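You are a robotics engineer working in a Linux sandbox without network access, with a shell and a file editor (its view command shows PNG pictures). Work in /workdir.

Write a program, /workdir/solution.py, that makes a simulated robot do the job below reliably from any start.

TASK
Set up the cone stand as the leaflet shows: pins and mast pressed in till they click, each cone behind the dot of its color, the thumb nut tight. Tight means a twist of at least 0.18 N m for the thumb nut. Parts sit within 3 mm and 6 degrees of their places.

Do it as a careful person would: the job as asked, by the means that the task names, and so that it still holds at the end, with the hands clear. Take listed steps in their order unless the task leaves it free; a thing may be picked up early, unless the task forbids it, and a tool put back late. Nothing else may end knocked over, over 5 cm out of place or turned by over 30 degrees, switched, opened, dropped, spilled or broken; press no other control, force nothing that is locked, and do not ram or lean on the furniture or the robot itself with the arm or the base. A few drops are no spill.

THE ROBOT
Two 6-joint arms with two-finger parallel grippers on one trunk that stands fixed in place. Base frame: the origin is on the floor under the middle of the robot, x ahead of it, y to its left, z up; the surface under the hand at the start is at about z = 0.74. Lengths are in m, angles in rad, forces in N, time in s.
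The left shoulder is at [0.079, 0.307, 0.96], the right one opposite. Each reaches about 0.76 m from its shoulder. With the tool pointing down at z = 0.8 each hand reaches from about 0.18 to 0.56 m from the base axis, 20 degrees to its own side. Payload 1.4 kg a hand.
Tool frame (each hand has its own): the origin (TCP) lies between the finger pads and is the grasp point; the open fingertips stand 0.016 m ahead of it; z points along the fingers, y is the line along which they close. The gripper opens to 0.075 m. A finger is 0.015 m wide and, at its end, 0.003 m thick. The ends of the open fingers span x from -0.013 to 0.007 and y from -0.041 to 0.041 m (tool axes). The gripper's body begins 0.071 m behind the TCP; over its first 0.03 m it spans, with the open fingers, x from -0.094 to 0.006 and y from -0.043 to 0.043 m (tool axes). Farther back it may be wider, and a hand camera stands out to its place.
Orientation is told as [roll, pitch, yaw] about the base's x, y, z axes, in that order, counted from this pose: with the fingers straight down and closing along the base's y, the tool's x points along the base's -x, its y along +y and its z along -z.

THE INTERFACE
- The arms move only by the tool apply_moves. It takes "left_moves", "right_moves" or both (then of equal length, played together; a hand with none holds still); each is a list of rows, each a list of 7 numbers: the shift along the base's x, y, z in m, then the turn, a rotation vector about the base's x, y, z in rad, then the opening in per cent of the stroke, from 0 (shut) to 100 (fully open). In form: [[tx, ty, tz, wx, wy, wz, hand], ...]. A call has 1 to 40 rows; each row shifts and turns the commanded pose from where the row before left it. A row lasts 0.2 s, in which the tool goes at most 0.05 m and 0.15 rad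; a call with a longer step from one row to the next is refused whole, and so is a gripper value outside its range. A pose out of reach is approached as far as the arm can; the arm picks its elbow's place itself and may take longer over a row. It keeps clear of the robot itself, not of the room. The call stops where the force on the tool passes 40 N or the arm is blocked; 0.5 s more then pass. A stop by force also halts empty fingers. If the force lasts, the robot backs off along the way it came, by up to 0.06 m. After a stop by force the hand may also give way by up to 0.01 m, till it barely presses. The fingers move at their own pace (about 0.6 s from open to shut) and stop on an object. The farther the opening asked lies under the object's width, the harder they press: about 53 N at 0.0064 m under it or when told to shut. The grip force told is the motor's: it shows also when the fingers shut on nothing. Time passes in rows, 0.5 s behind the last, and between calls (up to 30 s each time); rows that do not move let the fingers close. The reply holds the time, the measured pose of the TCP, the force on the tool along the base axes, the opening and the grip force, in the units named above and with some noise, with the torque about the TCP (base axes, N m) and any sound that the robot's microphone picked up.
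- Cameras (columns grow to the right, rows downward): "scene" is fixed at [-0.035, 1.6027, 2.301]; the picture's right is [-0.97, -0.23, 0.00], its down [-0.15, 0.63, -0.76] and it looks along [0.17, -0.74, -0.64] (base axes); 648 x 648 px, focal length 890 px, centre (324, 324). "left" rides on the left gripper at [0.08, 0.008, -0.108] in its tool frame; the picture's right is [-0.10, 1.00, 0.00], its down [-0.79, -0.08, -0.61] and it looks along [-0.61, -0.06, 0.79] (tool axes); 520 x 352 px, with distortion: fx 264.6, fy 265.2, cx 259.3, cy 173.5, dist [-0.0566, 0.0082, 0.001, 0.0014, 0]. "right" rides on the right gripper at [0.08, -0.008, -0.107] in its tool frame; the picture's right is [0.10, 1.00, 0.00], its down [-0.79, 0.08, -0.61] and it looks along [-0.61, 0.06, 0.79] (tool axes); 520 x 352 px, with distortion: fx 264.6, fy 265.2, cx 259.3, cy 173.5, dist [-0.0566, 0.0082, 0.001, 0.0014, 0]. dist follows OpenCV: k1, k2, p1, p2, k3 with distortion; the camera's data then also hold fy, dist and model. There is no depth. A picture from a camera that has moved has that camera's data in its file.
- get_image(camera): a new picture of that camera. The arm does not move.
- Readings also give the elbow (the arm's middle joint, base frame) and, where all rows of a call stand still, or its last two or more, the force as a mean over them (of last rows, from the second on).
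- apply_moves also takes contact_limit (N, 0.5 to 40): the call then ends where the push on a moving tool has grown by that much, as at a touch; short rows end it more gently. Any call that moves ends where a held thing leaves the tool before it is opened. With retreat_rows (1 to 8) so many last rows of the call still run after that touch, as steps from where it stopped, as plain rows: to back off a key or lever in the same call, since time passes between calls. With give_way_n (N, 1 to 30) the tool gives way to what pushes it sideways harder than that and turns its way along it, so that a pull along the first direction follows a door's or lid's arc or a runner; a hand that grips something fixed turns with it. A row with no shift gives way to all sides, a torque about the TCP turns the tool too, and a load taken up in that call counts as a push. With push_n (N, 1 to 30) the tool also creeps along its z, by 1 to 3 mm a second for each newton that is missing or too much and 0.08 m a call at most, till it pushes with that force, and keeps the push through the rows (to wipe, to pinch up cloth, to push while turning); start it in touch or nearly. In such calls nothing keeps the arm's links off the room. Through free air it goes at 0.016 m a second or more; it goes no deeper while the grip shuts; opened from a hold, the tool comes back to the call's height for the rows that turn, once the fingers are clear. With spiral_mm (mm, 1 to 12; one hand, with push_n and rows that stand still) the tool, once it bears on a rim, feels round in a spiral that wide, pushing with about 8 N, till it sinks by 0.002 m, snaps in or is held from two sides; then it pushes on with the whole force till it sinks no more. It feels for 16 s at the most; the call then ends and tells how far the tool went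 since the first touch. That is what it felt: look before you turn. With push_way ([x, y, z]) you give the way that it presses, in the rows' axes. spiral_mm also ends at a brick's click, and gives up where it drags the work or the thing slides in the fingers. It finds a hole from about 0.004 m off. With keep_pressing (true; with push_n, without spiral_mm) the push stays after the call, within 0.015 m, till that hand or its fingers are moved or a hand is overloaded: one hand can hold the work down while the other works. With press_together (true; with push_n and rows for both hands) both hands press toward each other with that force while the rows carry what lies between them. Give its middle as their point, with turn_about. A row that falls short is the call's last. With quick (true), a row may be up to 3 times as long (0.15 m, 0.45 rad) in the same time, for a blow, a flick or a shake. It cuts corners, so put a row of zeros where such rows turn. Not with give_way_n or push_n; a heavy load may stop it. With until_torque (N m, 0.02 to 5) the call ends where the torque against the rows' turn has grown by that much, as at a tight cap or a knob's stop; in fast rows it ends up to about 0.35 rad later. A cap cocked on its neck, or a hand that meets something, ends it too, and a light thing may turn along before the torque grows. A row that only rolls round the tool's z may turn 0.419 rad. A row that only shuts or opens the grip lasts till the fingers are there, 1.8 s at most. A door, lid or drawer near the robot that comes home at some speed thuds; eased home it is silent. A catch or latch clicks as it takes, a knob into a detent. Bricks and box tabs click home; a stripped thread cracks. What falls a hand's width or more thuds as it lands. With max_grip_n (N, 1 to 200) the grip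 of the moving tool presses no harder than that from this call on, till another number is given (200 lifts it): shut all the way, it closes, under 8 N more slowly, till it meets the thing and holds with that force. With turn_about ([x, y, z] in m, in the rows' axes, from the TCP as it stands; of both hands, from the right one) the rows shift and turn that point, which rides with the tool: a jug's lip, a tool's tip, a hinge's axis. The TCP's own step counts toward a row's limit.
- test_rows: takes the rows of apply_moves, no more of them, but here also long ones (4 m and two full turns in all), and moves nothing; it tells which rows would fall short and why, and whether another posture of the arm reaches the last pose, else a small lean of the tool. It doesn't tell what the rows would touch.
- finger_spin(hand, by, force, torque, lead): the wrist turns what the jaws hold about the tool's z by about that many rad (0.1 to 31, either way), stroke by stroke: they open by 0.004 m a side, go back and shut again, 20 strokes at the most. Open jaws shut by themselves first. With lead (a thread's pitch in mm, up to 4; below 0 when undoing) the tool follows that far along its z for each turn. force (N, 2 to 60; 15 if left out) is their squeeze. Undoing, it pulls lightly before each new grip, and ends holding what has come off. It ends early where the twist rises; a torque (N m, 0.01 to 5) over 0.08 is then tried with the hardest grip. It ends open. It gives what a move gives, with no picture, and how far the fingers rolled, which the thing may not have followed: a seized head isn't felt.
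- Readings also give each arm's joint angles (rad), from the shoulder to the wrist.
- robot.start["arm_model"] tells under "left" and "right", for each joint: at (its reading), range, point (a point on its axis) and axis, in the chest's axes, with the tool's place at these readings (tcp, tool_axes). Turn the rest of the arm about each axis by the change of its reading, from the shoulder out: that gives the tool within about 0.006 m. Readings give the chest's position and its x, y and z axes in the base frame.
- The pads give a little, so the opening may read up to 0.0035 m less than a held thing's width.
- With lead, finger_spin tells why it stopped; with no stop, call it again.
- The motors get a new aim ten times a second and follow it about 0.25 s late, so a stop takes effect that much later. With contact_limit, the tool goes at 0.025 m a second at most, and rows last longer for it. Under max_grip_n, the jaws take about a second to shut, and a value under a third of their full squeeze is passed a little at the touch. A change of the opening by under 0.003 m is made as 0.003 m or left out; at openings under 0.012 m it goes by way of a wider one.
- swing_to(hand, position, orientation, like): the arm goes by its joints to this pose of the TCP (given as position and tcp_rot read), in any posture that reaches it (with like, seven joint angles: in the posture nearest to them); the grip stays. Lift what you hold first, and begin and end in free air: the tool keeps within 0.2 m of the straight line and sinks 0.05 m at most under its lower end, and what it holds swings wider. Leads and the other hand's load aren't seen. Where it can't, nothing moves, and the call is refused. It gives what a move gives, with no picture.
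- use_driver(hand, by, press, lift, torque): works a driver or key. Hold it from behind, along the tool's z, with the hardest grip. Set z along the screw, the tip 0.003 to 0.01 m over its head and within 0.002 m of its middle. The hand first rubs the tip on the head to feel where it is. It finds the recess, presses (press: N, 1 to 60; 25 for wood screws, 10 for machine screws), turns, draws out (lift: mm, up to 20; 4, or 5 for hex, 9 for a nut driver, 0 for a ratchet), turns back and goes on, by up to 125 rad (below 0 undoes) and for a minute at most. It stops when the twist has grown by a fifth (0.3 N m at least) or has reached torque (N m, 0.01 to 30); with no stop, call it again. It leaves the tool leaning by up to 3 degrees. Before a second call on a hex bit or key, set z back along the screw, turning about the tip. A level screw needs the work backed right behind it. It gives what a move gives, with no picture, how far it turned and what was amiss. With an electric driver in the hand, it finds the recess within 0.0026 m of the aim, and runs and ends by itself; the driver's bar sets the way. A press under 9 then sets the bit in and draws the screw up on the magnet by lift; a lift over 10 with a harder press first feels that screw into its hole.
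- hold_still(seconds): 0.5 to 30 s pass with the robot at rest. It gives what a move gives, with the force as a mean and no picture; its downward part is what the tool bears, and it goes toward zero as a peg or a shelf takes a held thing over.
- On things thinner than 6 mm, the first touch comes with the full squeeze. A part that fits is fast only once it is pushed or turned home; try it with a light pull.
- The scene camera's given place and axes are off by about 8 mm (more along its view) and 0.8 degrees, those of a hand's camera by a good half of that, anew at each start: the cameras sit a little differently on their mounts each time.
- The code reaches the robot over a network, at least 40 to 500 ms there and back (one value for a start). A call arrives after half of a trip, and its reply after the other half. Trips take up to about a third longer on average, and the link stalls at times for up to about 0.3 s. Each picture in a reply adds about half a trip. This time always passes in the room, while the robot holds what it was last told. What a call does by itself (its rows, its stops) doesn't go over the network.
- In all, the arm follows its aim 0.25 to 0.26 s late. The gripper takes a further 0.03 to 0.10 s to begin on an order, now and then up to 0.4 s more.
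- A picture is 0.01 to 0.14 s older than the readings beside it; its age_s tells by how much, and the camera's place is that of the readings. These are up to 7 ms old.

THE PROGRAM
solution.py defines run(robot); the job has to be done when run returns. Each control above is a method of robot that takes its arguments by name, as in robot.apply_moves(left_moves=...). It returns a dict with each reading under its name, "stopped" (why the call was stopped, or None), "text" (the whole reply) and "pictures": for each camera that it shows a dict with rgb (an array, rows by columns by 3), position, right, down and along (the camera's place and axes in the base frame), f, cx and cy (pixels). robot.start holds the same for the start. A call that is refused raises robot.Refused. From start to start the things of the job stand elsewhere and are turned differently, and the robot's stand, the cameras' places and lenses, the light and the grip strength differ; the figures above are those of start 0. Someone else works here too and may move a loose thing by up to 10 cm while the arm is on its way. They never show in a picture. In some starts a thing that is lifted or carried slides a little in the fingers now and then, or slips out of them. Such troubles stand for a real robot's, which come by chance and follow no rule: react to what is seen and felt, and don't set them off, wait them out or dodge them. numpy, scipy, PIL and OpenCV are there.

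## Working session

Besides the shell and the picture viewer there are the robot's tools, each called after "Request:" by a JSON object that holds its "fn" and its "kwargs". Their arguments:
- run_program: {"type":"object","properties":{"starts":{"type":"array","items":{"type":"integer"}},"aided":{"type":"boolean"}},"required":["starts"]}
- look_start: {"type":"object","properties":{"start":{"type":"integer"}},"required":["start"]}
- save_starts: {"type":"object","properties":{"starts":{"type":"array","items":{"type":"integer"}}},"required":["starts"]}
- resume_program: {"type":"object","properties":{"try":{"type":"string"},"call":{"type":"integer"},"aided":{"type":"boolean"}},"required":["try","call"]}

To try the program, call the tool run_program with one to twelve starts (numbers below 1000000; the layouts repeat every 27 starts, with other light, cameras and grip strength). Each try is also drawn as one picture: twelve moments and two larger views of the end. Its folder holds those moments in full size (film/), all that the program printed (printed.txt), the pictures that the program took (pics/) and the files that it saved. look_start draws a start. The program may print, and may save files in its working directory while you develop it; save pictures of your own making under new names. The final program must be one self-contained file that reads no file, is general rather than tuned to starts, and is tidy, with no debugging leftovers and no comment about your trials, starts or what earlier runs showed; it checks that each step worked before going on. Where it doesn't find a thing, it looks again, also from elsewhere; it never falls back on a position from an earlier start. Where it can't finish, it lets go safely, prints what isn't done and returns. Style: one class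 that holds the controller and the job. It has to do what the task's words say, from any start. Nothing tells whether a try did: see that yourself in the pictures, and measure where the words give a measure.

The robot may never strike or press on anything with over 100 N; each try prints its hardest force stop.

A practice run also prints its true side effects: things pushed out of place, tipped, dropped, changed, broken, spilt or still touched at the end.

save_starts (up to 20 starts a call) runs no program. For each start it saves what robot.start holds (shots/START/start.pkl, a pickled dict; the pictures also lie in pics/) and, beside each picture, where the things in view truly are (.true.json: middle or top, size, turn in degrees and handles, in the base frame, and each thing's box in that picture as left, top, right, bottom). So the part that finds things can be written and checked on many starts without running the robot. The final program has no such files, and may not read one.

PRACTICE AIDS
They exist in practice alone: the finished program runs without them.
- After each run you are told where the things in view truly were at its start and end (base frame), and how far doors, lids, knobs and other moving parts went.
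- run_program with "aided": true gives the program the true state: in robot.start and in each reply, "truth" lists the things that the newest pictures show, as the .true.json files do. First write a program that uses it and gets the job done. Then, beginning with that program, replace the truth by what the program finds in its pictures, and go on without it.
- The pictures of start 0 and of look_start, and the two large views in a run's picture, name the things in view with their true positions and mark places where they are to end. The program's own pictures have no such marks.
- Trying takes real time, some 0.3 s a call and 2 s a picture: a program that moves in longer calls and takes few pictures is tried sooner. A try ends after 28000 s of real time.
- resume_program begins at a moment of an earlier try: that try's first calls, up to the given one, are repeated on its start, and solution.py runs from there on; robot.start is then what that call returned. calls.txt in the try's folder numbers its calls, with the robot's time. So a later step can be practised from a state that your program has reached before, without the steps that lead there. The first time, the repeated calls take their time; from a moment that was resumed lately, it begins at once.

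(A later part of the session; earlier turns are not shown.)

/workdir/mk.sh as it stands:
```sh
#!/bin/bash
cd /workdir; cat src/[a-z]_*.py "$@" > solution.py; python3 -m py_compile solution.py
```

```bash
cd /workdir; ./mk.sh dev.py; cat src/g_job.py
```

```text
    # ---- taking a part

    def grasp(self, plan):
        """Closes the fingers on a part, which they follow by sight on their way in; returns its grip."""
        part, hand, spec = plan.part, plan.hand, GRIPS[plan.part.kind]
        self.failures.append((hand, self.grasp_pose(part, plan.way)))
        self.park(self.other(hand))
        self.open_to(hand, spec.wide)
        self.travel(hand, self.grasp_pose(part, plan.way) @ shift(z=-0.09))
        seen = False
        for back in (0.04, 0.0):
            seen |= self.sight(plan, 0.012)
            if not seen and back == 0:
                raise RuntimeError(f'the {part.kind} does not show ahead of the fingers')
            self.slide(hand, self.grasp_pose(part, plan.way) @ shift(z=-back))
        self.sight(plan, 0.005)
        for _ in range(2):
            goal = self.grasp_pose(part, plan.way)
            if norm(place_of(goal) - place_of(self.tool(hand))) > 2 * MM:
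                self.follow(hand, [self.joints_for(hand, goal)] * 2)
        grip = inverse(self.tool(hand)) @ part.frame
        miss = carry(grip, UP * spec.height) - carry(inverse(goal) @ part.frame, UP * spec.height)
        if abs(miss[1]) > (spec.wide - spec.width) / 2 - MM or norm(miss) > 0.012:
            raise RuntimeError(f'the fingers did not get round the {part.kind}')
        self.shut(hand, spec.force)
        if not 0.7 * spec.width < hand.opening < spec.width + 0.007:
            raise RuntimeError(f'the fingers did not close on the {part.kind}')
        self.failures.pop()
        return grip

    def hold(self, plan):
        part, hand = plan.part, plan.hand
        grip = self.grasp(plan)
        part.grip = part.hold = between_pads(part, grip)
        part.holds = [part.hold, shift(y=-carry(grip, UP * GRIPS[part.kind].height)[1]) @ grip]
        part.hand, hand.load, part.doubt = hand, part, None

    def take(self, plan):
        """Lifts a part clear of where it stands, and measures how it lies in the fingers."""
        part, hand, lift = plan.part, plan.hand, GRIPS[plan.part.kind].lift
        if plan.ease == 0:
            raise RuntimeError(f'there is no way to take the {part.kind}')
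        self.hold(plan)
        part.moves += 1
        start, low, self.clicked = self.tool(hand), part.frame[2, 3], False
        sunk = SUNK[part.kind, 'rack'] * MM if part.parent is self.rack else 0.0
        if sunk and not self.draw_out(part, start, sunk - 5 * MM):
            self.put_back(part, start, 'sticks in the rack')
        part.parent = None
        self.slide(hand, shift(z=lift) @ start, 0.007)
        self.measure(part)
        risen = part.frame[2, 3] - low
        if sunk and risen < sunk - 4 * MM:
            self.put_back(part, shift(z=-risen) @ self.tool(hand), 'has slid in the fingers')
        if risen < lift - 7 * MM:
            self.slide(hand, shift(z=lift - risen) @ self.tool(hand), 0.007)

    def put_back(self, part, tool, why):
        part.parent = self.rack
        self.bear(part.hand, tool, place_of(part.grip), [0 * UP] * 3)
        self.release(part)
        raise RuntimeError(f'the {part.kind} {why}')

    def draw_out(self, part, start, rise):
        """Draws a part up in short steps, so that the rack stays down if it sticks; tells whether it came."""
        hand, stalls, point = part.hand, 0, place_of(part.grip)
        while stalls < 5:
            before = self.tool(hand)[2, 3] - start[2, 3]
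            if before > rise:
                return True
            self.bear(hand, shift(z=before + 0.009) @ start, point, [0.3 * stalls * UP] * (5 if stalls else 2), 0.8 * stalls)
            stalls += self.tool(hand)[2, 3] - start[2, 3] < before + 0.003
            self.note('    draw', stalls, (place_of(self.tool(hand)) - place_of(start)) * 1000, turn_of(self.tool(hand) @ inverse(start)) / DEG)
        return False

    def sight(self, plan, reach):
        """Makes sure by a picture that the part has not moved and the grasp has room; tells whether the part shows."""
        part, shot = plan.part, self.look(plan.hand)
        loose = part.parent in (None, self.rack)
        base = None if loose else self.see_base(shot)
        self.check_surroundings(shot)
        there = base is not None or self.relocate(part, shot, reach)
        if base is not None:
            part.frame = base @ inverse(self.base.frame) @ part.frame
        if there is False and (loose or reach > 0.01):
            if loose:
                self.forget(part)
            raise RuntimeError(f'the {part.kind} is not where it was')
        if self.taking(plan.hand, part, plan.way, *self.surroundings(part), BARELY) == 0:
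            raise RuntimeError(f'there is no room to take the {part.kind} that way')
        return bool(there)

    # ---- setting a part down

    def deliver(self, part, place):
        """Carries a held part to its place, fits it there and lets go."""
        hand = part.hand
        self.park(self.other(hand))
        angle = self.best_turn(part, place)
        hovers = [self.seated(part, place, angle, place.entry + rise) for rise in (0.035, 0.022, HOVER)]
        self.travel(hand, next((tool for tool in hovers if joint_room(self.joints(hand, tool)) > 0.04), hovers[-1]))
        self.insert(part, place, angle)
        self.finish(part, place, firm=False)

    def best_turn(self, part, place):
        """The angle at which a held part goes to its place with the most room and in the best view."""
        eases, turns = self.settings(part.hand, part, part.grip, place), []
        low, high = self.widest_stroke(eases) if part is self.nut else (0, 0)
        if high > low:
            return (low + high) / 2 * DEG
        for angle in sorted(eases, key=eases.get, reverse=True):
            if eases[angle] > 0.75 * max(eases.values()) and all(abs(wrap(angle - other, 360)) > 40 for other in turns):
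                turns.append(angle)
        if len(turns) < 2 or not place.lookouts:
            return max(eases, key=eases.get) * DEG
        return DEG * max(turns[:3], key=lambda angle: eases[angle] + self.lookouts(
            part, place, self.seated(part, place, angle * DEG))[1])

    def refit(self, part):
        """Takes a firm hold of a part that is in its place but not yet home, and brings it home."""
        place = part.place
        if part.refits >= 4:
            raise RuntimeError(f'the {part.kind} does not go home')
        self.hold(self.firm_plan(part))
        part.refits += 1
        if part is self.nut:    # should it need another hold, that is to be a different one
            self.failures.append((part.hand, self.tool(part.hand)))
        if not place.free:
            self.insert(part, place, min(np.multiply(GRIPS[part.kind].turns, DEG),
                                         key=lambda angle: abs(wrap(angle - self.angle(part, place)))))
        self.finish(part, place, firm=True)

    @staticmethod
    def seated(part, place, angle, height=0.0, peck=(0, 0, 0)):
        """The tool's pose with a held part turned by an angle, at a height above its seat."""
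        return shift(*peck[:2], height) @ place_frame(place) @ spin(angle + peck[2]) @ inverse(part.grip)

    def height(self, part, place):
        """How far a held part is above its seat."""
        return (self.tool(part.hand) @ part.grip)[2, 3] - place_frame(place)[2, 3]

    def angle(self, part, place):
        """How far a held part is turned against its seat."""
        return heading(inverse(place_frame(place)) @ self.tool(part.hand) @ part.grip)

    def astray(self, part, place):
        """Whether a held part is too far to the side to be in its place."""
        return norm((self.tool(part.hand) @ part.grip)[:2, 3] - place_frame(place)[:2, 3]) > 2 * MM + 2 * place.slack

    def insert(self, part, place, angle):
        """Lines a held part up with its place and lowers it, again and again till it is in."""
        part.place = part.parent = None
        lookouts, _ = self.lookouts(part, place, self.seated(part, place, angle))
        self.measure(part, place, lookouts)
        for attempt, peck in enumerate(PECKS):
            if attempt % 3 == 0 or self.astray(part, place):
                self.line_up(part, place, angle, peck, lookouts)
            elif self.height(part, place) > place.entry - 4 * MM:
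                self.hover(part, place, angle, peck)
            self.work_down(part, place, self.seated(part, place, angle, 0.0, peck))
            if place.parent is None:
                return
            self.measure(part, place, lookouts)
            if self.clicked or self.height(part, place) < place.deep and not self.astray(part, place):
                part.place = place
                return
        raise RuntimeError(f'the {part.kind} does not go in')

    def misfit(self, part, place, angle, peck):
        """How far a held part is from hovering just above where it will touch; up to 1 is near enough."""
        miss = gap(self.seated(part, place, angle, place.entry + 3 * MM, peck) @ part.grip, self.tool(part.hand) @ part.grip)
        return max(norm(miss[:2]) / place.slack, abs(miss[2]) / (3 * MM), norm(miss[3:]) / (1.5 * DEG))

    def hover(self, part, place, angle, peck):
        """Brings a held part, by the readings, to just above where it will touch."""
        hand, wanted = part.hand, self.seated(part, place, angle, place.entry + 3 * MM, peck)
        if norm(gap(wanted, self.tool(hand))[:2]) > 0.03 and self.height(part, place) > place.entry:
            self.travel(hand, shift(z=HOVER) @ wanted)
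        for again in range(4):
            self.stroke(hand, wanted)
            self.note('    stroke', gap(wanted @ part.grip, self.tool(hand) @ part.grip) * ((1000,) * 3 + (57,) * 3), 'sag', hand.sag * 1000, 'lag', hand.lag * 1000)
            if self.misfit(part, place, angle, peck) < 1 + again / 4:
                return

    def line_up(self, part, place, angle, peck, lookouts):
        """Brings a held part, by sight, to just above where it will touch."""
        for attempt in range(4):
            self.hover(part, place, angle, peck)
            self.measure(part, place, lookouts, 2)
            if self.misfit(part, place, angle, peck) < 1.8 + attempt / 3:
                return

    def work_down(self, part, place, goal):
        """Lowers a part as far as it goes, shaking or scrubbing it where it sticks."""
        stalls = 0
        for _ in range(20):
            before = self.height(part, place)
            inside = before < place.entry - 0.005
            aim = max(before - (0.025 if inside and place.slack > 0.8 * MM else 0.008), place.free - 3 * MM)
            if inside and stalls % 2:
                self.scrub(part, shift(z=aim) @ goal, 0.7 * (stalls - 1))
            else:
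                self.press(part, shift(z=aim) @ goal, [1.5 * stalls] * (6 if stalls else 3), 0.8 * stalls)
            now = self.height(part, place)
            stalls = 0 if now < (before + aim) / 2 - MM else stalls + 1
            if now < place.free + 0.5 * MM or stalls > (1 if now > place.entry - 3 * MM else 3) or (
                    stalls and self.astray(part, place)):
                return

    def press(self, part, goal, forces, wiggle=0.0, quick=False):
        """Pushes a held part down, with one force a row."""
        self.bear(part.hand, goal, place_of(part.grip), [-UP * force for force in forces], wiggle, quick)

    def scrub(self, part, goal, force):
        """Presses a held part lightly down while the hand twists it to and fro and bears round its sides."""
        hand, frame, path, pushes = part.hand, goal @ part.grip, [], []
        for k in range(1, 17):
            side = 1.3 * math.sin(math.pi * k / 16) * np.array([math.cos(1.2 * k), math.sin(1.2 * k), 0])
            path.append(self.joints_for(hand, frame @ spin(4.5 * DEG * math.sin(math.pi * k / 4)) @ inverse(part.grip)))
            pushes.append(lead_for(hand.side, path[-1], place_of(frame), side - UP * force))
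        self.follow(hand, path, pushes)

    def finish(self, part, place, firm):
        """Fastens a part that is in, lets go and checks it.  Only a firm hold is strained to its limit."""
        hand = part.hand
        if place.parent is not None and part.kind == self.unfitted()[0].kind:
            part.done = not place.free or (self.screw_down if part is self.nut else self.press_home)(part, place, firm)
        self.release(part, place)
        self.confirm(part, hand)

    def press_home(self, part, place, firm):
        """Presses harder and harder, and tells whether the part has clicked home."""
        goal = self.seated(part, place, self.angle(part, place))
        most = (0.26 if firm else 0.19) / self.softness(part.hand, goal, place_of(place_frame(place)))
        for peak in (15, 21, 27, 32, 37, 42):
            if peak < most and not self.clicked:
                self.press(part, goal, peak * PULSE, quick=peak > 25)
        if firm and not self.clicked:
            self.measure(part, place, self.lookouts(part, place, goal)[0])
            return part.refits > 2 and self.height(part, place) < 1.5 * MM
        return self.clicked

    def screw_down(self, nut, place, firm):
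        """Turns the nut clockwise, stroke by stroke, till it stands fast from the start of a stroke."""
        hand, spec, force, resisted = nut.hand, GRIPS['nut'], GRIPS['nut'].force, False
        low, high = np.multiply(self.widest_stroke(self.settings(hand, nut, nut.grip, place)), DEG)
        if high - low < (10 if firm else 85) * DEG:
            return False
        middle, marks = (low + high) / 2, np.linspace(high - 15 * DEG, low, math.ceil((high - low) / (40 * DEG) + 0.6))
        at = middle + wrap(self.angle(nut, place) - middle)
        height = nut.seat[2, 3] - place.seat[2, 3] if firm else place.free
        nut.grip = pose(UP * spec.ahead, nut.grip[:3, :3]) @ shift(z=-spec.height)

        def astray():
            return norm(gap(self.seated(nut, place, at, max(height, NUT_CLEAR)), self.tool(hand))[:3])

        def swing(end, push=None):
            """Turns the hand about the stud, clear of the bar; returns the twist that it reads at the end."""
            nonlocal at
            if hand.adrift or astray() > 0.01:
                raise RuntimeError('the hand has strayed from the nut')
            tools = [self.seated(nut, place, angle, max(height, NUT_CLEAR))
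                     for angle in np.linspace(at, end, int(abs(end - at) / 0.135) + 2)]
            path, stud = [self.joints_for(hand, tool) for tool in tools[1:] + tools[-1:]], place_of(place_frame(place))
            self.follow(hand, path, None if push is None else [lead_for(hand.side, q, stud, -UP * push) for q in path])
            lag = turn_of(self.tool(hand) @ inverse(tools[-1]))[2]
            self.note(f'    swing {at/DEG:.0f}->{end/DEG:.0f} h {height*1000:.1f} Tz {hand.torque[2]:.2f} lag {lag:.3f} open {hand.opening*1000:.1f} F {force:.0f}', (place_of(self.tool(hand)) - place_of(tools[-1])) * 1000)
            at = end
            return (hand.torque[2] + lag * JOINT_STIFFNESS[5]) / 2

        def go_back():
            self.open_to(hand, spec.width + 0.013)
            for _ in range(3):
                swing(high)
                if astray() < 2.5 * MM:
                    break

        self.park(self.other(hand))
        self.lodge(nut, place, height)
        go_back()
        idle = {mark: swing(mark, 0.0) for mark in marks}
        for stroke in range(int(10 * 2 * math.pi / (high - low)) + 10):
            go_back()
            self.shut(hand, force)
            for mark in marks if height < 1.3 * PITCH or resisted or stroke == 0 else marks[-1:]:
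                fall = PITCH * (at - mark) / (2 * math.pi)
                twist = swing(mark, 3.0 if height > place.free - PITCH else 0.0) - idle[mark]
                if twist > STIFF:
                    break
                height = max(0.0, height - fall)
                self.lodge(nut, place, height)
            if resisted and twist > TIGHT and mark == marks[0]:
                return True
            resisted = twist > STIFF
            if height < PITCH or resisted:    # the grip is made as hard as the twist needs, and no harder
                force = max(36, min(60, force * (1.2 if (resisted or height == 0) and twist < 1.2 * TIGHT else 1)))
        return False

    def release(self, part, place=None):
        """Lets go of a part at a place, or where it sits, and backs off."""
        hand, place = part.hand, place or part.place or new_place(part.kind, part.parent, part.seat)
        rest = self.height(part, place) if part.parent is None else part.seat[2, 3] - place.seat[2, 3]
        self.open_to(hand, max(hand.opening, GRIPS[part.kind].width) + 0.014)
        part.hand = hand.load = None
        self.lodge(part, place, np.clip(rest, 0, place.free) * (not part.done))
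        self.slide(hand, self.tool(hand) @ shift(z=-0.05))

    def confirm(self, part, hand):
        """Checks by sight that a part has stayed where it was put."""
        shots = [self.look(hand)]
        if part.place is None:
            if not self.relocate(part, shots[0], 0.008):
                self.forget(part)
            return
        shots.append(self.look(self.other(hand)))
        for shot in shots:
            self.see_base(shot)
        for shot in shots:
            self.mark_gripper(shot)
        fit = self.fit_against_stand(part, part.frame, spread(MM, MM, 3 * MM, 0.02, 0.02, 0.04), shots, outline_of(part))
        self.note('confirm', part.kind, np.round(fit.shares, 2).tolist(), fit.step * ((1000,) * 3 + (57,) * 3))
        if max(fit.shares) < 0.35 and not self.relocate(part, shots[0], 0.008):
            self.forget(part)
            raise RuntimeError(f'the {part.kind} has not stayed in its place')
        unsure = fit.step[2] > 2.2 * MM or part is self.nut and max(fit.shares) < 0.5
        if part.done and part.kind not in RACK_SEATS and unsure and part.refits < 2 + (part is self.nut):
            part.done = False
            self.lodge(part, part.place, max(0.0, fit.step[2]))

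    # ---- bringing the base within reach

    def base_goal(self):
        """Where the base can be pulled to, between the trays and on the table; None if it may stay."""
        start = self.base.frame
        rim = frame_lines(0 * UP, *BASE_HALF, (16, 8))[:, :3]
        trays = cv2.dilate(np.uint8(self.tray), np.ones((7, 7), np.uint8))
        near = 0.395 - 0.7 * max(0.0, -0.06 - start[1, 3])    # the left arm has to reach its socket
        for pull in np.arange(start[0, 3] - near, 0.039, -0.005):
            for side in (0.0, 0.007, -0.007, 0.014, -0.014, 0.021, -0.021):
                goal = shift(-pull, side) @ start
                swept = np.vstack([carry(shift(-pull * share, side * share) @ start, rim) for share in (0.4, 0.7, 1)])
                front = carry(goal, line((-0.048, -0.13, 0), (-0.048, 0.13, 0), 20)[:, :3])
                if not on_map(trays, swept).any() and on_map(self.bare, front).mean() > 0.8:
                    return goal
        return None

    def bring_base_near(self):
        """Pulls the base toward the robot if the arms could not reach over its mast."""
        while self.pulls < 4 and (goal := self.base_goal()) is not None:
            swept = [block(frame, *BASE_HALF, 0.0, TABLE, TABLE + 0.1)
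                     for frame in (goal, shift(*(place_of(goal) + place_of(self.base.frame)) / 2) @ spin(heading(goal)))]
            loose = [part for part in self.parts if part.kind in ('holder', 'cone', 'bar', 'nut') and not part.place
                     and clearance(balls_at(part.frame, BALLS[part.kind]), swept) < 0.008]
            if loose:
                plan = self.spare_plan(loose[0], [], swept)
                if plan is None:
                    self.pulls += 4
                    return
                self.take(plan)
                self.deliver(plan.part, plan.place)
                self.find_lost()
            else:
                self.pull_base(goal)

    def pull_base(self, goal):
        handles = [self.socket] * (not self.mast.place) + [part for part in self.parts if part.done and part.kind in ('pin', 'mast')]
        move, plans = goal @ inverse(self.base.frame), []
        for handle in handles:
            for (name, *_), (ease, way) in self.takings(handle).items():
                hand = self.hands[name == 'right']
                if ease > 0 and joint_room(self.joints(hand, move @ self.grasp_pose(handle, way))) > 0.05:
                    plans.append(Record(part=handle, hand=hand, way=way, ease=ease - 3 * abs(handle.seat[1, 3])))
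        if not plans:
            self.pulls += 4
            return
        plan = max(plans, key=lambda plan: plan.ease)
        hand, before = plan.hand, self.base.frame
        self.grasp(plan)
        self.pulls += 1
        if norm(gap(before, self.base.frame)[:2]) < 0.01:
            start = self.tool(hand)
            self.drag(hand, move @ start)
            self.state[-3:-1] += (place_of(self.tool(hand)) - place_of(start))[:2]
            self.put(self.base, on_table(*self.state[-3:]))
        self.open_to(hand, GRIPS[plan.part.kind].wide)
        self.slide(hand, self.tool(hand) @ shift(z=-0.06))
        self.seek_base(hand)

    def drag(self, hand, goal):
        """Takes the tool to a pose level with it, by tugs as hard as what it holds needs."""
        force, way = 10.0, unit((place_of(goal) - place_of(self.tool(hand))) * (1, 1, 0))
        for _ in range(16):
            rest = (place_of(goal) - place_of(self.tool(hand))) @ way
            if rest < 0.008 or force > 30:
                return
            step = min(rest, 0.024)
            self.bear(hand, pose((step - rest) * way) @ goal, 0 * UP, np.outer(PULSE, force * way))
            moved = rest - (place_of(goal) - place_of(self.tool(hand))) @ way
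            self.note(f'    drag {force:.0f} rest {rest*1000:.1f} moved {moved*1000:.1f}', gap(goal, self.tool(hand)) * ((1000,) * 3 + (57,) * 3), hand.force)
            force += max(0.0, 4 * (0.8 - moved / step))

    # ---- the job

    def all_places(self):
        places = [new_place('mast', self.base, pose(SOCKET - UP * 0.024), 24, 5, 15, 2, 0.6),
                  new_place('bar', self.mast, shift(z=0.162), 28, 0, 2.8, 2, 0.6),
                  new_place('nut', self.bar, shift(z=0.016), 12, 6.5, 9.2, 1, 0.6)]
        for hole, colour in zip(HOLES, self.colours):
            places += [new_place('pin', self.base, pose(hole - UP * 0.012), 12, 4, 8, 1, 0.6),
                       new_place('holder', self.base, pose(hole), 70, 0, 3, 1, 1.0),
                       new_place('cone', self.base, pose(hole + UP * 0.0035), 66, 0, 3, 1, 1.5, colour)]
        return places

    def free_places(self, kind):
        return [place for place in self.places
                if place.kind == kind and all(part.place is not place for part in self.parts)]

    def unfitted(self):
        """The parts that are not yet home, in the leaflet's order."""
        return [part for kind in ORDER for part in self.parts if part.kind == kind and not part.done]

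    def fit_next(self):
        """Fits one more part, or moves one to where it can be taken better."""
        self.find_lost()
        kind, self.least = self.unfitted()[0].kind, ROOMY
        parts, places = [part for part in self.unfitted() if part.kind == kind], self.free_places(kind)
        held = next((hand.load for hand in self.hands if hand.load), None)
        if held is None:
            self.bring_base_near()
            for part in parts:
                if part.place:
                    self.refit(part)
                    return
            plan = self.best_move(parts, places)
            if plan.ease == 0:
                self.least = BARELY
                plan = self.best_move(parts, places)
            self.take(plan)
            held, places = plan.part, [plan.place]
        elif held is self.mast:
            places = self.free_places('mast')
        options = [(max(self.settings(held.hand, held, held.grip, place).values()), place) for place in places
                   if place.kind == held.kind and (place.parent is None or place.colour == held.colour)]
        ease, place = max(options, key=lambda option: option[0], default=(0, None))
        self.deliver(held, place if ease > 0 else self.spare_place(held))

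    def check_hold(self, hand):
        """Raises if the hand's load has left the fingers."""
        part = hand.load
        if part is not None and hand.order == 0 and hand.opening < 0.6 * GRIPS[part.kind].width:
            if part.place or part.parent:
                self.release(part)
            else:
                part.frame, part.hand, hand.load = self.tool(hand) @ part.grip, None, None
                self.forget(part)
            raise RuntimeError(f'the {part.kind} has left the fingers')

    def recover(self):
        """Frees both hands from whatever they touch, and looks for the base."""
        for hand in sorted(self.hands, key=lambda hand: hand.load is not None):
            self.stay(hand, 2)
            self.check_hold(hand)
            if hand.load and (hand.load.place or hand.load.parent):
                self.release(hand.load)
            tool, room_at = self.tool(hand), self.gauge(hand)
            if hand.load is not None:
                ways = [shift(z=rise) @ tool for rise in (0.08, 0.05, 0.03)]
            else:
                self.open_to(hand, max(hand.opening + 0.012, 0.02))
                ways = [tool @ shift(z=-back) for back in (0.06, 0.03)]
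            ways = [way for way in ways if joint_room(q := self.joints(hand, way)) > 0.02 and room_at(q) > room_at(hand.q)]
            if ways and room_at(hand.q) < 0.02:
                self.slide(hand, ways[0], 0.007)
            if hand.load is None:
                self.park(hand)
        self.seek_base(min(self.hands, key=lambda hand: hand.load is not None))

    def persist(self, step):
        """Does a step; if it fails, recovers and does it again."""
        for attempt in range(ATTEMPTS):
            try:
                if attempt:
                    self.recover()
                return step()
            except Exception as trouble:
                print(f'Trouble: {trouble}.')
        raise RuntimeError('a step keeps failing')

    def let_go(self):
        """Sets down what is held and takes both hands clear."""
        for hand in self.hands:
            if hand.load is not None:
                self.deliver(hand.load, self.spare_place(hand.load))
        for hand in self.hands:
            self.park(hand)

    def run(self):
        try:
            self.survey()
            for _ in range(40):
                if self.unfitted():
                    self.persist(self.fit_next)
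        except RuntimeError as trouble:
            print(f'Giving up: {trouble}.')
        try:
            self.persist(self.let_go)
        except RuntimeError:
            print('The hands could not be cleared.')
        missing = [part.kind for part in self.unfitted()]
        print('Not fitted: ' + ', '.join(missing) if missing else 'The cone stand is set up.')


def run(robot):
    ConeStand(robot).run()
```

Request:
{"fn": "run_program", "kwargs": {"starts": [126,128,130,131,132,133,134,110,117,119,124,120]}}

```text
start 126: the program ran to its end; ended at 1449 s after 845 calls; force stops 0; side effects: none; picture: runs/032_start126/film.png
truly, at the start (base frame, m): cone stand base middle [0.5, 0.027, 0.762], turned -90.0 degrees; cone holder middle [0.407, 0.518, 0.755], turned -3.0 degrees; yellow thread cone middle [0.558, -0.357, 0.791], turned -91.0 degrees; cone holder middle [0.348, 0.277, 0.763], turned 85.0 degrees; green thread cone middle [0.47, -0.211, 0.791], turned -91.0 degrees; cone holder middle [0.359, -0.046, 0.755], turned 179.0 degrees; red thread cone middle [0.458, -0.346, 0.791], turned -91.0 degrees; cone holder middle [0.575, 0.506, 0.755], turned 131.0 degrees; blue thread cone middle [0.55, -0.252, 0.791], turned -92.0 degrees; thread guide bar middle [0.388, -0.213, 0.756], turned -90.0 degrees; spool pin middle [0.48, 0.422, 0.793], turned -90.0 degrees; spool pin middle [0.48, 0.362, 0.793], turned -90.0 degrees; spool pin middle [0.48, 0.302, 0.793], turned -90.0 degrees; spool pin middle [0.48, 0.242, 0.793], turned -90.0 degrees; square mast middle [0.56, 0.362, 0.843], turned -90.0 degrees; thumb nut middle [0.555, 0.262, 0.755], turned -90.0 degrees
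truly, at the end (base frame, m): cone stand base middle [0.411, 0.033, 0.762], turned -90.0 degrees; cone holder middle [0.394, 0.141, 0.776], turned -52.0 degrees; yellow thread cone middle [0.394, 0.14, 0.807], turned -28.0 degrees; cone holder middle [0.395, 0.069, 0.776], turned 10.0 degrees; green thread cone middle [0.396, 0.069, 0.807], turned -43.0 degrees; cone holder middle [0.396, -0.076, 0.776], turned -171.0 degrees; red thread cone middle [0.395, -0.005, 0.807], turned -3.0 degrees; cone holder middle [0.395, -0.004, 0.776], turned 40.0 degrees; blue thread cone middle [0.395, -0.076, 0.807], turned -15.0 degrees; thread guide bar middle [0.454, 0.033, 0.931], turned -89.0 degrees; square mast middle [0.454, 0.033, 0.856], turned -89.0 degrees; thumb nut middle [0.454, 0.033, 0.947], turned -127.0 degrees; cone stand pin parts board middle [0.46, 0.332, 0.759], turned -90.0 degrees; cone stand thread parts board middle [0.474, -0.286, 0.744], turned -91.0 degrees
Trouble: the holder has been moved.
The cone stand is set up.

start 128: the program ran to its end; ended at 1417 s after 787 calls; force stops 0; side effects: none; picture: runs/032_start128/film.png
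truly, at the start (base frame, m): cone stand base middle [0.56, -0.027, 0.762], turned -90.0 degrees; cone holder middle [0.358, 0.296, 0.759], turned -176.0 degrees; yellow thread cone middle [0.615, -0.42, 0.791], turned -94.0 degrees; cone holder middle [0.43, 0.487, 0.755], turned -83.0 degrees; green thread cone middle [0.525, -0.232, 0.791], turned 24.0 degrees; cone holder middle [0.461, 0.18, 0.763], turned 38.0 degrees; red thread cone middle [0.516, -0.403, 0.791], turned -94.0 degrees; cone holder middle [0.38, 0.009, 0.755], turned -8.0 degrees; blue thread cone middle [0.626, -0.27, 0.791], turned -139.0 degrees; thread guide bar middle [0.449, -0.394, 0.756], turned 86.0 degrees; spool pin middle [0.536, 0.375, 0.793], turned -90.0 degrees; spool pin middle [0.536, 0.315, 0.793], turned -90.0 degrees; spool pin middle [0.536, 0.255, 0.793], turned -90.0 degrees; spool pin middle [0.536, 0.195, 0.793], turned -90.0 degrees; square mast middle [0.616, 0.315, 0.843], turned -90.0 degrees; thumb nut middle [0.602, 0.195, 0.755], turned 43.0 degrees
truly, at the end (base frame, m): cone stand base middle [0.412, -0.03, 0.762], turned -91.0 degrees; yellow thread cone middle [0.399, 0.077, 0.807], turned -34.0 degrees; cone holder middle [0.398, 0.077, 0.776], turned -145.0 degrees; green thread cone middle [0.398, 0.006, 0.807], turned 87.0 degrees; red thread cone middle [0.396, -0.067, 0.807], turned -7.0 degrees; blue thread cone middle [0.396, -0.138, 0.807], turned -87.0 degrees; thread guide bar middle [0.455, -0.031, 0.931], turned -92.0 degrees; square mast middle [0.455, -0.031, 0.856], turned -91.0 degrees; thumb nut middle [0.455, -0.031, 0.947], turned 15.0 degrees; cone stand thread parts board middle [0.535, -0.344, 0.744], turned -94.0 degrees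; cone stand pin parts board middle [0.516, 0.284, 0.759], turned -90.0 degrees
The cone stand is set up.

start 130: the program ran to its end; ended at 955 s after 441 calls; force stops 0; side effects: none; picture: runs/032_start130/film.png
truly, at the start (base frame, m): cone stand base middle [0.392, -0.076, 0.762], turned -89.0 degrees; cone holder middle [0.21, 0.184, 0.759], turned -90.0 degrees; yellow thread cone middle [0.487, -0.449, 0.791], turned -83.0 degrees; cone holder middle [0.321, 0.31, 0.763], turned 105.0 degrees; green thread cone middle [0.378, -0.302, 0.791], turned 7.0 degrees; cone holder middle [0.333, 0.142, 0.763], turned 5.0 degrees; red thread cone middle [0.387, -0.452, 0.791], turned -83.0 degrees; cone holder middle [0.259, 0.037, 0.755], turned -150.0 degrees; blue thread cone middle [0.477, -0.329, 0.791], turned -83.0 degrees; thread guide bar middle [0.222, -0.339, 0.748], turned -92.0 degrees; spool pin middle [0.386, 0.325, 0.793], turned -90.0 degrees; spool pin middle [0.386, 0.265, 0.793], turned -90.0 degrees; spool pin middle [0.386, 0.205, 0.793], turned -90.0 degrees; spool pin middle [0.386, 0.145, 0.793], turned -90.0 degrees; square mast middle [0.466, 0.265, 0.843], turned -90.0 degrees; thumb nut middle [0.461, 0.165, 0.755], turned -90.0 degrees
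truly, at the end (base frame, m): cone stand base middle [0.392, -0.076, 0.762], turned -89.0 degrees; cone holder middle [0.192, 0.176, 0.755], turned -94.0 degrees; yellow thread cone middle [0.487, -0.449, 0.791], turned -83.0 degrees; cone holder middle [0.376, 0.031, 0.776], turned 92.0 degrees; green thread cone middle [0.378, -0.302, 0.791], turned 7.0 degrees; cone holder middle [0.377, -0.041, 0.776], turned -55.0 degrees; red thread cone middle [0.387, -0.452, 0.791], turned -83.0 degrees; cone holder middle [0.378, -0.185, 0.776], turned 150.0 degrees; blue thread cone middle [0.477, -0.329, 0.791], turned -83.0 degrees; spool pin middle [0.376, -0.041, 0.79], turned -135.0 degrees; spool pin middle [0.377, -0.113, 0.79], turned -149.0 degrees; spool pin middle [0.375, 0.031, 0.79], turned -119.0 degrees; cone stand thread parts board middle [0.394, -0.39, 0.744], turned -83.0 degrees; cone stand pin parts board middle [0.367, 0.235, 0.759], turned -90.0 degrees
Trouble: the holder does not show ahead of the fingers.
Trouble: the holder does not show ahead of the fingers.
Trouble: the holder does not show ahead of the fingers.
Trouble: the holder has left the fingers.
Trouble: the holder does not show ahead of the fingers.
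Trouble: the holder does not show ahead of the fingers.
Trouble: the holder does not show ahead of the fingers.
Trouble: the holder does not show ahead of the fingers.
Giving up: a step keeps failing.
Not fitted: holder, cone, cone, cone, cone, mast, bar, nut

start 131: the program ran to its end; ended at 1362 s after 767 calls; force stops 0; side effects: none; picture: runs/032_start131/film.png
truly, at the start (base frame, m): cone stand base middle [0.515, 0.015, 0.762], turned -96.0 degrees; cone holder middle [0.63, 0.219, 0.755], turned 168.0 degrees; yellow thread cone middle [0.58, -0.333, 0.791], turned -64.0 degrees; cone holder middle [0.364, 0.489, 0.76], turned -49.0 degrees; green thread cone middle [0.471, -0.217, 0.791], turned -89.0 degrees; cone holder middle [0.593, 0.417, 0.763], turned 85.0 degrees; red thread cone middle [0.465, -0.352, 0.791], turned -89.0 degrees; cone holder middle [0.409, 0.279, 0.763], turned 103.0 degrees; blue thread cone middle [0.556, -0.221, 0.791], turned -80.0 degrees; thread guide bar middle [0.348, -0.27, 0.756], turned -68.0 degrees; spool pin middle [0.486, 0.425, 0.793], turned -90.0 degrees; spool pin middle [0.486, 0.365, 0.793], turned -90.0 degrees; spool pin middle [0.486, 0.305, 0.793], turned -90.0 degrees; spool pin middle [0.486, 0.245, 0.793], turned -90.0 degrees; square mast middle [0.566, 0.365, 0.843], turned -90.0 degrees; thumb nut middle [0.561, 0.265, 0.755], turned -90.0 degrees
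truly, at the end (base frame, m): cone stand base middle [0.405, 0.034, 0.762], turned -97.0 degrees; cone holder middle [0.402, 0.143, 0.776], turned 166.0 degrees; yellow thread cone middle [0.402, 0.142, 0.807], turned 2.0 degrees; cone holder middle [0.385, 0.001, 0.776], turned -148.0 degrees; green thread cone middle [0.393, 0.072, 0.807], turned -49.0 degrees; cone holder middle [0.375, -0.071, 0.776], turned -2.0 degrees; red thread cone middle [0.386, 0.0, 0.807], turned -9.0 degrees; cone holder middle [0.393, 0.072, 0.776], turned 70.0 degrees; blue thread cone middle [0.376, -0.072, 0.807], turned -9.0 degrees; thread guide bar middle [0.447, 0.029, 0.931], turned 83.0 degrees; spool pin middle [0.376, -0.071, 0.79], turned -157.0 degrees; spool pin middle [0.393, 0.072, 0.79], turned -143.0 degrees; spool pin middle [0.402, 0.144, 0.79], turned -109.0 degrees; spool pin middle [0.384, 0.001, 0.79], turned -133.0 degrees; square mast middle [0.447, 0.029, 0.856], turned -97.0 degrees; thumb nut middle [0.447, 0.029, 0.947], turned -146.0 degrees
The cone stand is set up.

start 132: the program ran to its end; ended at 1579 s after 857 calls; force stops 0; side effects: none; picture: runs/032_start132/film.png
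truly, at the start (base frame, m): cone stand base middle [0.404, -0.032, 0.762], turned -95.0 degrees; cone holder middle [0.506, 0.459, 0.755], turned -117.0 degrees; yellow thread cone middle [0.466, -0.429, 0.791], turned -94.0 degrees; cone holder middle [0.259, 0.028, 0.755], turned -32.0 degrees; green thread cone middle [0.386, -0.278, 0.791], turned -94.0 degrees; cone holder middle [0.293, 0.208, 0.763], turned 139.0 degrees; red thread cone middle [0.366, -0.412, 0.791], turned -94.0 degrees; cone holder middle [0.233, -0.139, 0.755], turned 111.0 degrees; blue thread cone middle [0.479, -0.309, 0.791], turned -94.0 degrees; thread guide bar middle [0.286, -0.346, 0.756], turned -94.0 degrees; spool pin middle [0.386, 0.375, 0.793], turned -90.0 degrees; spool pin middle [0.386, 0.315, 0.793], turned -90.0 degrees; spool pin middle [0.386, 0.255, 0.793], turned -90.0 degrees; spool pin middle [0.386, 0.195, 0.793], turned -90.0 degrees; square mast middle [0.466, 0.315, 0.843], turned -90.0 degrees; thumb nut middle [0.469, 0.228, 0.755], turned -121.0 degrees
truly, at the end (base frame, m): cone stand base middle [0.465, -0.045, 0.762], turned -104.0 degrees; cone holder middle [0.475, 0.064, 0.776], turned -163.0 degrees; yellow thread cone middle [0.475, 0.063, 0.807], turned -51.0 degrees; green thread cone middle [0.46, -0.007, 0.807], turned -46.0 degrees; red thread cone middle [0.442, -0.077, 0.807], turned -4.0 degrees; cone holder middle [0.441, -0.077, 0.776], turned 63.0 degrees; thread guide bar middle [0.507, -0.055, 0.931], turned 76.0 degrees; square mast middle [0.507, -0.055, 0.856], turned -103.0 degrees; thumb nut middle [0.507, -0.055, 0.947], turned -175.0 degrees; cone stand thread parts board middle [0.386, -0.353, 0.744], turned -94.0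 degrees; cone stand pin parts board middle [0.366, 0.285, 0.759], turned -90.0 degrees
The cone stand is set up.

start 133: the program ran to its end; ended at 1693 s after 852 calls; force stops 0; side effects: none; picture: runs/032_start133/film.png
truly, at the start (base frame, m): cone stand base middle [0.47, -0.085, 0.762], turned -90.0 degrees; cone holder middle [0.367, 0.352, 0.763], turned 108.0 degrees; yellow thread cone middle [0.507, -0.458, 0.791], turned -83.0 degrees; cone holder middle [0.662, 0.247, 0.755], turned -37.0 degrees; green thread cone middle [0.401, -0.324, 0.791], turned -83.0 degrees; cone holder middle [0.351, 0.031, 0.755], turned 26.0 degrees; red thread cone middle [0.407, -0.459, 0.791], turned -83.0 degrees; cone holder middle [0.331, -0.17, 0.755], turned 175.0 degrees; blue thread cone middle [0.499, -0.338, 0.791], turned -83.0 degrees; thread guide bar middle [0.316, -0.409, 0.756], turned -83.0 degrees; spool pin middle [0.427, 0.335, 0.793], turned -91.0 degrees; spool pin middle [0.426, 0.275, 0.793], turned -91.0 degrees; spool pin middle [0.424, 0.215, 0.793], turned -91.0 degrees; spool pin middle [0.423, 0.155, 0.793], turned -91.0 degrees; square mast middle [0.506, 0.273, 0.843], turned -91.0 degrees; thumb nut middle [0.484, 0.159, 0.755], turned -15.0 degrees
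truly, at the end (base frame, m): cone stand base middle [0.386, -0.088, 0.762], turned -91.0 degrees; yellow thread cone middle [0.372, 0.019, 0.807], turned -23.0 degrees; cone holder middle [0.371, -0.123, 0.776], turned -55.0 degrees; green thread cone middle [0.371, -0.053, 0.807], turned 0.0 degrees; cone holder middle [0.371, -0.052, 0.776], turned -6.0 degrees; red thread cone middle [0.372, -0.124, 0.807], turned 5.0 degrees; cone holder middle [0.369, -0.196, 0.776], turned 134.0 degrees; blue thread cone middle [0.37, -0.197, 0.807], turned -8.0 degrees; thread guide bar middle [0.429, -0.088, 0.931], turned 93.0 degrees; square mast middle [0.429, -0.088, 0.856], turned 180.0 degrees; thumb nut middle [0.429, -0.088, 0.947], turned -59.0 degrees; cone stand thread parts board middle [0.415, -0.398, 0.744], turned -83.0 degrees; cone stand pin parts board middle [0.405, 0.245, 0.759], turned -91.0 degrees
The cone stand is set up.

start 134: the program ran to its end; ended at 878 s after 413 calls; force stops 0; side effects: cs holder1 is still touched; picture: runs/032_start134/film.png
truly, at the start (base frame, m): cone stand base middle [0.416, -0.029, 0.762], turned -86.0 degrees; cone holder middle [0.244, 0.188, 0.763], turned 82.0 degrees; yellow thread cone middle [0.438, -0.412, 0.791], turned -91.0 degrees; cone holder middle [0.223, 0.291, 0.761], turned 114.0 degrees; green thread cone middle [0.34, -0.258, 0.791], turned 18.0 degrees; cone holder middle [0.276, -0.098, 0.755], turned 79.0 degrees; red thread cone middle [0.339, -0.4, 0.791], turned -91.0 degrees; cone holder middle [0.266, -0.009, 0.755], turned 145.0 degrees; blue thread cone middle [0.447, -0.243, 0.791], turned -116.0 degrees; thread guide bar middle [0.215, -0.273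, 0.755], turned -84.0 degrees; spool pin middle [0.383, 0.385, 0.793], turned -87.0 degrees; spool pin middle [0.386, 0.325, 0.793], turned -87.0 degrees; spool pin middle [0.39, 0.265, 0.793], turned -87.0 degrees; spool pin middle [0.393, 0.205, 0.793], turned -87.0 degrees; square mast middle [0.466, 0.33, 0.843], turned -87.0 degrees; thumb nut middle [0.467, 0.229, 0.755], turned -87.0 degrees
truly, at the end (base frame, m): cone stand base middle [0.416, -0.029, 0.762], turned -86.0 degrees; cone holder middle [0.398, 0.006, 0.776], turned 145.0 degrees; yellow thread cone middle [0.438, -0.412, 0.791], turned -91.0 degrees; cone holder middle [0.24, -0.45, 1.01], turned -61.0 degrees; green thread cone middle [0.34, -0.258, 0.791], turned 18.0 degrees; cone holder middle [0.408, -0.139, 0.776], turned 58.0 degrees; red thread cone middle [0.339, -0.4, 0.791], turned -91.0 degrees; cone holder middle [0.393, 0.078, 0.776], turned 128.0 degrees; blue thread cone middle [0.447, -0.243, 0.791], turned -116.0 degrees; thread guide bar middle [0.215, -0.273, 0.755], turned -84.0 degrees; spool pin middle [0.398, 0.005, 0.79], turned -146.0 degrees; spool pin middle [0.393, 0.077, 0.79], turned -117.0 degrees; spool pin middle [0.408, -0.138, 0.79], turned -145.0 degrees; spool pin middle [0.403, -0.066, 0.79], turned -115.0 degrees; square mast middle [0.466, 0.329, 0.843], turned -87.0 degrees; thumb nut middle [0.467, 0.229, 0.755], turned -87.0 degrees
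Trouble: the holder has been moved.
Trouble: there is no place to put the holder down.
Trouble: there is no place to put the holder down.
Trouble: there is no place to put the holder down.
Trouble: there is no place to put the holder down.
Trouble: there is no place to put the holder down.
Trouble: there is no place to put the holder down.
Trouble: there is no place to put the holder down.
Trouble: there is no place to put the holder down.
Giving up: a step keeps failing.

start 110: the program ran to its end; ended at 1406 s after 669 calls; force stops 0; side effects: none; picture: runs/032_start110/film.png
truly, at the start (base frame, m): cone stand base middle [0.432, 0.064, 0.762], turned -84.0 degrees; cone holder middle [0.332, 0.592, 0.755], turned 135.0 degrees; yellow thread cone middle [0.521, -0.329, 0.791], turned -73.0 degrees; cone holder middle [0.467, 0.538, 0.76], turned -71.0 degrees; green thread cone middle [0.411, -0.17, 0.791], turned -90.0 degrees; cone holder middle [0.286, 0.162, 0.755], turned -144.0 degrees; red thread cone middle [0.401, -0.305, 0.791], turned -90.0 degrees; cone holder middle [0.375, 0.323, 0.763], turned -14.0 degrees; blue thread cone middle [0.489, -0.147, 0.791], turned -118.0 degrees; thread guide bar middle [0.275, -0.132, 0.755], turned -81.0 degrees; spool pin middle [0.436, 0.475, 0.793], turned -90.0 degrees; spool pin middle [0.436, 0.415, 0.793], turned -90.0 degrees; spool pin middle [0.436, 0.355, 0.793], turned -90.0 degrees; spool pin middle [0.436, 0.295, 0.793], turned -90.0 degrees; square mast middle [0.516, 0.415, 0.843], turned -90.0 degrees; thumb nut middle [0.511, 0.315, 0.755], turned -90.0 degrees
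truly, at the end (base frame, m): cone stand base middle [0.432, 0.064, 0.762], turned -84.0 degrees; cone holder middle [0.404, 0.17, 0.776], turned 61.0 degrees; yellow thread cone middle [0.659, -0.292, 0.764], turned -50.0 degrees; cone holder middle [0.412, 0.098, 0.776], turned -172.0 degrees; green thread cone middle [0.411, -0.17, 0.791], turned -90.0 degrees; cone holder middle [0.428, -0.045, 0.776], turned -136.0 degrees; red thread cone middle [0.401, -0.305, 0.791], turned -90.0 degrees; cone holder middle [0.42, 0.026, 0.776], turned -40.0 degrees; blue thread cone middle [0.489, -0.147, 0.791], turned -118.0 degrees; thread guide bar middle [0.275, -0.132, 0.755], turned -81.0 degrees; spool pin middle [0.404, 0.17, 0.79], turned -145.0 degrees; spool pin middle [0.412, 0.098, 0.79], turned -133.0 degrees; spool pin middle [0.428, -0.045, 0.79], turned -148.0 degrees; spool pin middle [0.42, 0.027, 0.79], turned -129.0 degrees; square mast middle [0.516, 0.415, 0.843], turned -90.0 degrees; thumb nut middle [0.511, 0.315, 0.755], turned -90.0 degrees
Trouble: the cone has left the fingers.
Trouble: the cone is not found.
Trouble: the cone is not found.
Trouble: the cone is not found.
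Trouble: the cone is not found.
Trouble: the cone is not found.
Trouble: the cone is not found.
Trouble: the cone is not found.
Giving up: a step keeps failing.
Not fitted: cone, cone, cone, cone, mast, bar, nut

start 117: the program ran to its end; ended at 1477 s after 795 calls; force stops 0; side effects: none; picture: runs/032_start117/film.png
truly, at the start (base frame, m): cone stand base middle [0.436, -0.027, 0.762], turned -96.0 degrees; cone holder middle [0.313, 0.496, 0.755], turned 125.0 degrees; yellow thread cone middle [0.529, -0.418, 0.791], turned -71.0 degrees; cone holder middle [0.286, 0.293, 0.763], turned -169.0 degrees; green thread cone middle [0.414, -0.252, 0.791], turned -105.0 degrees; cone holder middle [0.287, 0.088, 0.755], turned -126.0 degrees; red thread cone middle [0.419, -0.404, 0.791], turned -85.0 degrees; cone holder middle [0.686, 0.304, 0.755], turned 139.0 degrees; blue thread cone middle [0.513, -0.285, 0.791], turned -85.0 degrees; thread guide bar middle [0.323, -0.437, 0.756], turned 86.0 degrees; spool pin middle [0.436, 0.375, 0.793], turned -90.0 degrees; spool pin middle [0.436, 0.315, 0.793], turned -90.0 degrees; spool pin middle [0.436, 0.255, 0.793], turned -90.0 degrees; spool pin middle [0.436, 0.195, 0.793], turned -90.0 degrees; square mast middle [0.516, 0.315, 0.843], turned -90.0 degrees; thumb nut middle [0.524, 0.213, 0.755], turned -26.0 degrees
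truly, at the end (base frame, m): cone stand base middle [0.402, -0.025, 0.762], turned -96.0 degrees; cone holder middle [0.383, -0.059, 0.776], turned 62.0 degrees; yellow thread cone middle [0.397, 0.084, 0.807], turned -20.0 degrees; cone holder middle [0.389, 0.013, 0.776], turned -166.0 degrees; green thread cone middle [0.389, 0.011, 0.807], turned -35.0 degrees; cone holder middle [0.375, -0.131, 0.776], turned 156.0 degrees; red thread cone middle [0.383, -0.059, 0.807], turned -1.0 degrees; cone holder middle [0.397, 0.084, 0.776], turned 90.0 degrees; blue thread cone middle [0.376, -0.131, 0.807], turned -15.0 degrees; thread guide bar middle [0.444, -0.029, 0.931], turned -91.0 degrees; spool pin middle [0.375, -0.13, 0.79], turned -160.0 degrees; spool pin middle [0.389, 0.013, 0.79], turned -126.0 degrees; square mast middle [0.444, -0.029, 0.856], turned -95.0 degrees; thumb nut middle [0.444, -0.029, 0.947], turned -74.0 degrees; cone stand thread parts board middle [0.428, -0.343, 0.744], turned -85.0 degrees; cone stand pin parts board middle [0.416, 0.285, 0.759], turned -90.0 degrees
The cone stand is set up.

start 119: the program ran to its end; ended at 1001 s after 457 calls; force stops 0; side effects: none; picture: runs/032_start119/film.png
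truly, at the start (base frame, m): cone stand base middle [0.385, -0.03, 0.762], turned -91.0 degrees; cone holder middle [0.349, 0.479, 0.755], turned 66.0 degrees; yellow thread cone middle [0.464, -0.429, 0.791], turned -113.0 degrees; cone holder middle [0.208, 0.267, 0.759], turned 36.0 degrees; green thread cone middle [0.355, -0.286, 0.791], turned 151.0 degrees; cone holder middle [0.242, -0.005, 0.755], turned 132.0 degrees; red thread cone middle [0.351, -0.405, 0.791], turned -90.0 degrees; cone holder middle [0.324, 0.321, 0.763], turned 85.0 degrees; blue thread cone middle [0.456, -0.295, 0.791], turned -90.0 degrees; thread guide bar middle [0.266, -0.345, 0.756], turned -90.0 degrees; spool pin middle [0.386, 0.375, 0.793], turned -90.0 degrees; spool pin middle [0.386, 0.315, 0.793], turned -90.0 degrees; spool pin middle [0.386, 0.255, 0.793], turned -90.0 degrees; spool pin middle [0.386, 0.195, 0.793], turned -90.0 degrees; square mast middle [0.466, 0.315, 0.843], turned -90.0 degrees; thumb nut middle [0.47, 0.224, 0.755], turned -40.0 degrees
truly, at the end (base frame, m): cone stand base middle [0.385, -0.03, 0.762], turned -91.0 degrees; cone holder middle [0.372, 0.079, 0.776], turned 3.0 degrees; yellow thread cone middle [0.464, -0.429, 0.791], turned -113.0 degrees; cone holder middle [0.208, 0.267, 0.759], turned 36.0 degrees; green thread cone middle [0.355, -0.286, 0.791], turned 151.0 degrees; cone holder middle [0.37, 0.006, 0.776], turned 127.0 degrees; red thread cone middle [0.351, -0.405, 0.791], turned -90.0 degrees; cone holder middle [0.368, -0.065, 0.776], turned 52.0 degrees; blue thread cone middle [0.456, -0.295, 0.791], turned -90.0 degrees; thread guide bar middle [0.266, -0.345, 0.756], turned -90.0 degrees; spool pin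 middle [0.372, 0.079, 0.79], turned -112.0 degrees; spool pin middle [0.366, -0.137, 0.79], turned -163.0 degrees; spool pin middle [0.368, -0.065, 0.79], turned -122.0 degrees; square mast middle [0.466, 0.315, 0.843], turned -90.0 degrees; thumb nut middle [0.47, 0.224, 0.755], turned -40.0 degrees; cone stand thread parts board middle [0.366, -0.345, 0.744], turned -90.0 degrees
Trouble: the right arm was stopped (out of reach).
Trouble: the right arm was stopped (out of reach).
Trouble: there is no room to take the holder that way.
Trouble: the right arm was stopped (out of reach).
Trouble: the right arm was stopped (out of reach).
Trouble: the right arm was stopped (out of reach).
Trouble: there is no room to take the holder that way.
Trouble: the left arm was stopped (out of reach).
Giving up: a step keeps failing.
Not fitted: holder, cone, cone, cone, cone, mast, bar, nut

start 124: the program ran to its end; ended at 1314 s after 746 calls; force stops 0; side effects: none; picture: runs/032_start124/film.png
truly, at the start (base frame, m): cone stand base middle [0.43, 0.013, 0.762], turned -90.0 degrees; cone holder middle [0.563, 0.183, 0.759], turned -173.0 degrees; yellow thread cone middle [0.514, -0.371, 0.791], turned -94.0 degrees; cone holder middle [0.358, 0.519, 0.755], turned -176.0 degrees; green thread cone middle [0.435, -0.22, 0.791], turned -94.0 degrees; cone holder middle [0.234, 0.082, 0.755], turned 148.0 degrees; red thread cone middle [0.415, -0.354, 0.791], turned -94.0 degrees; cone holder middle [0.62, 0.406, 0.755], turned -4.0 degrees; blue thread cone middle [0.524, -0.267, 0.791], turned 31.0 degrees; thread guide bar middle [0.261, -0.172, 0.748], turned -90.0 degrees; spool pin middle [0.436, 0.425, 0.793], turned -90.0 degrees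; spool pin middle [0.436, 0.365, 0.793], turned -90.0 degrees; spool pin middle [0.436, 0.305, 0.793], turned -90.0 degrees; spool pin middle [0.436, 0.245, 0.793], turned -90.0 degrees; square mast middle [0.516, 0.365, 0.843], turned -90.0 degrees; thumb nut middle [0.511, 0.265, 0.755], turned -90.0 degrees
truly, at the end (base frame, m): cone stand base middle [0.43, 0.013, 0.762], turned -90.0 degrees; cone holder middle [0.415, -0.095, 0.776], turned 142.0 degrees; yellow thread cone middle [0.414, 0.121, 0.807], turned -34.0 degrees; green thread cone middle [0.414, 0.049, 0.807], turned -48.0 degrees; cone holder middle [0.414, -0.022, 0.776], turned 178.0 degrees; red thread cone middle [0.415, -0.022, 0.807], turned -6.0 degrees; cone holder middle [0.414, 0.05, 0.776], turned 28.0 degrees; blue thread cone middle [0.416, -0.095, 0.807], turned 109.0 degrees; thread guide bar middle [0.473, 0.013, 0.931], turned -90.0 degrees; square mast middle [0.473, 0.013, 0.856], turned -90.0 degrees; thumb nut middle [0.473, 0.013, 0.947], turned -136.0 degrees; cone stand pin parts board middle [0.416, 0.335, 0.759], turned -90.0 degrees; cone stand thread parts board middle [0.434, -0.295, 0.744], turned -94.0 degrees
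The cone stand is set up.

start 120: the program ran to its end; ended at 1592 s after 848 calls; force stops 0; side effects: none; picture: runs/032_start120/film.png
truly, at the start (base frame, m): cone stand base middle [0.496, 0.02, 0.762], turned -86.0 degrees; cone holder middle [0.518, 0.553, 0.755], turned -132.0 degrees; yellow thread cone middle [0.561, -0.362, 0.791], turned -89.0 degrees; cone holder middle [0.353, 0.477, 0.76], turned 46.0 degrees; green thread cone middle [0.469, -0.218, 0.791], turned -89.0 degrees; cone holder middle [0.35, 0.08, 0.755], turned -163.0 degrees; red thread cone middle [0.461, -0.354, 0.791], turned -89.0 degrees; cone holder middle [0.592, 0.429, 0.763], turned 11.0 degrees; blue thread cone middle [0.575, -0.222, 0.791], turned -92.0 degrees; thread guide bar middle [0.306, -0.376, 0.748], turned -91.0 degrees; spool pin middle [0.495, 0.416, 0.793], turned -89.0 degrees; spool pin middle [0.496, 0.356, 0.793], turned -89.0 degrees; spool pin middle [0.496, 0.296, 0.793], turned -89.0 degrees; spool pin middle [0.497, 0.236, 0.793], turned -89.0 degrees; square mast middle [0.576, 0.357, 0.843], turned -89.0 degrees; thumb nut middle [0.572, 0.257, 0.755], turned -89.0 degrees
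truly, at the end (base frame, m): cone stand base middle [0.407, 0.021, 0.762], turned -87.0 degrees; green thread cone middle [0.389, 0.055, 0.807], turned -25.0 degrees; red thread cone middle [0.395, -0.017, 0.807], turned -11.0 degrees; cone holder middle [0.398, -0.087, 0.776], turned 43.0 degrees; blue thread cone middle [0.397, -0.088, 0.807], turned -29.0 degrees; thread guide bar middle [0.45, 0.024, 0.931], turned 93.0 degrees; square mast middle [0.45, 0.024, 0.856], turned -87.0 degrees; thumb nut middle [0.45, 0.024, 0.947], turned -125.0 degrees; cone stand pin parts board middle [0.476, 0.326, 0.759], turned -89.0 degrees; cone stand thread parts board middle [0.475, -0.293, 0.744], turned -89.0 degrees
The cone stand is set up.
```

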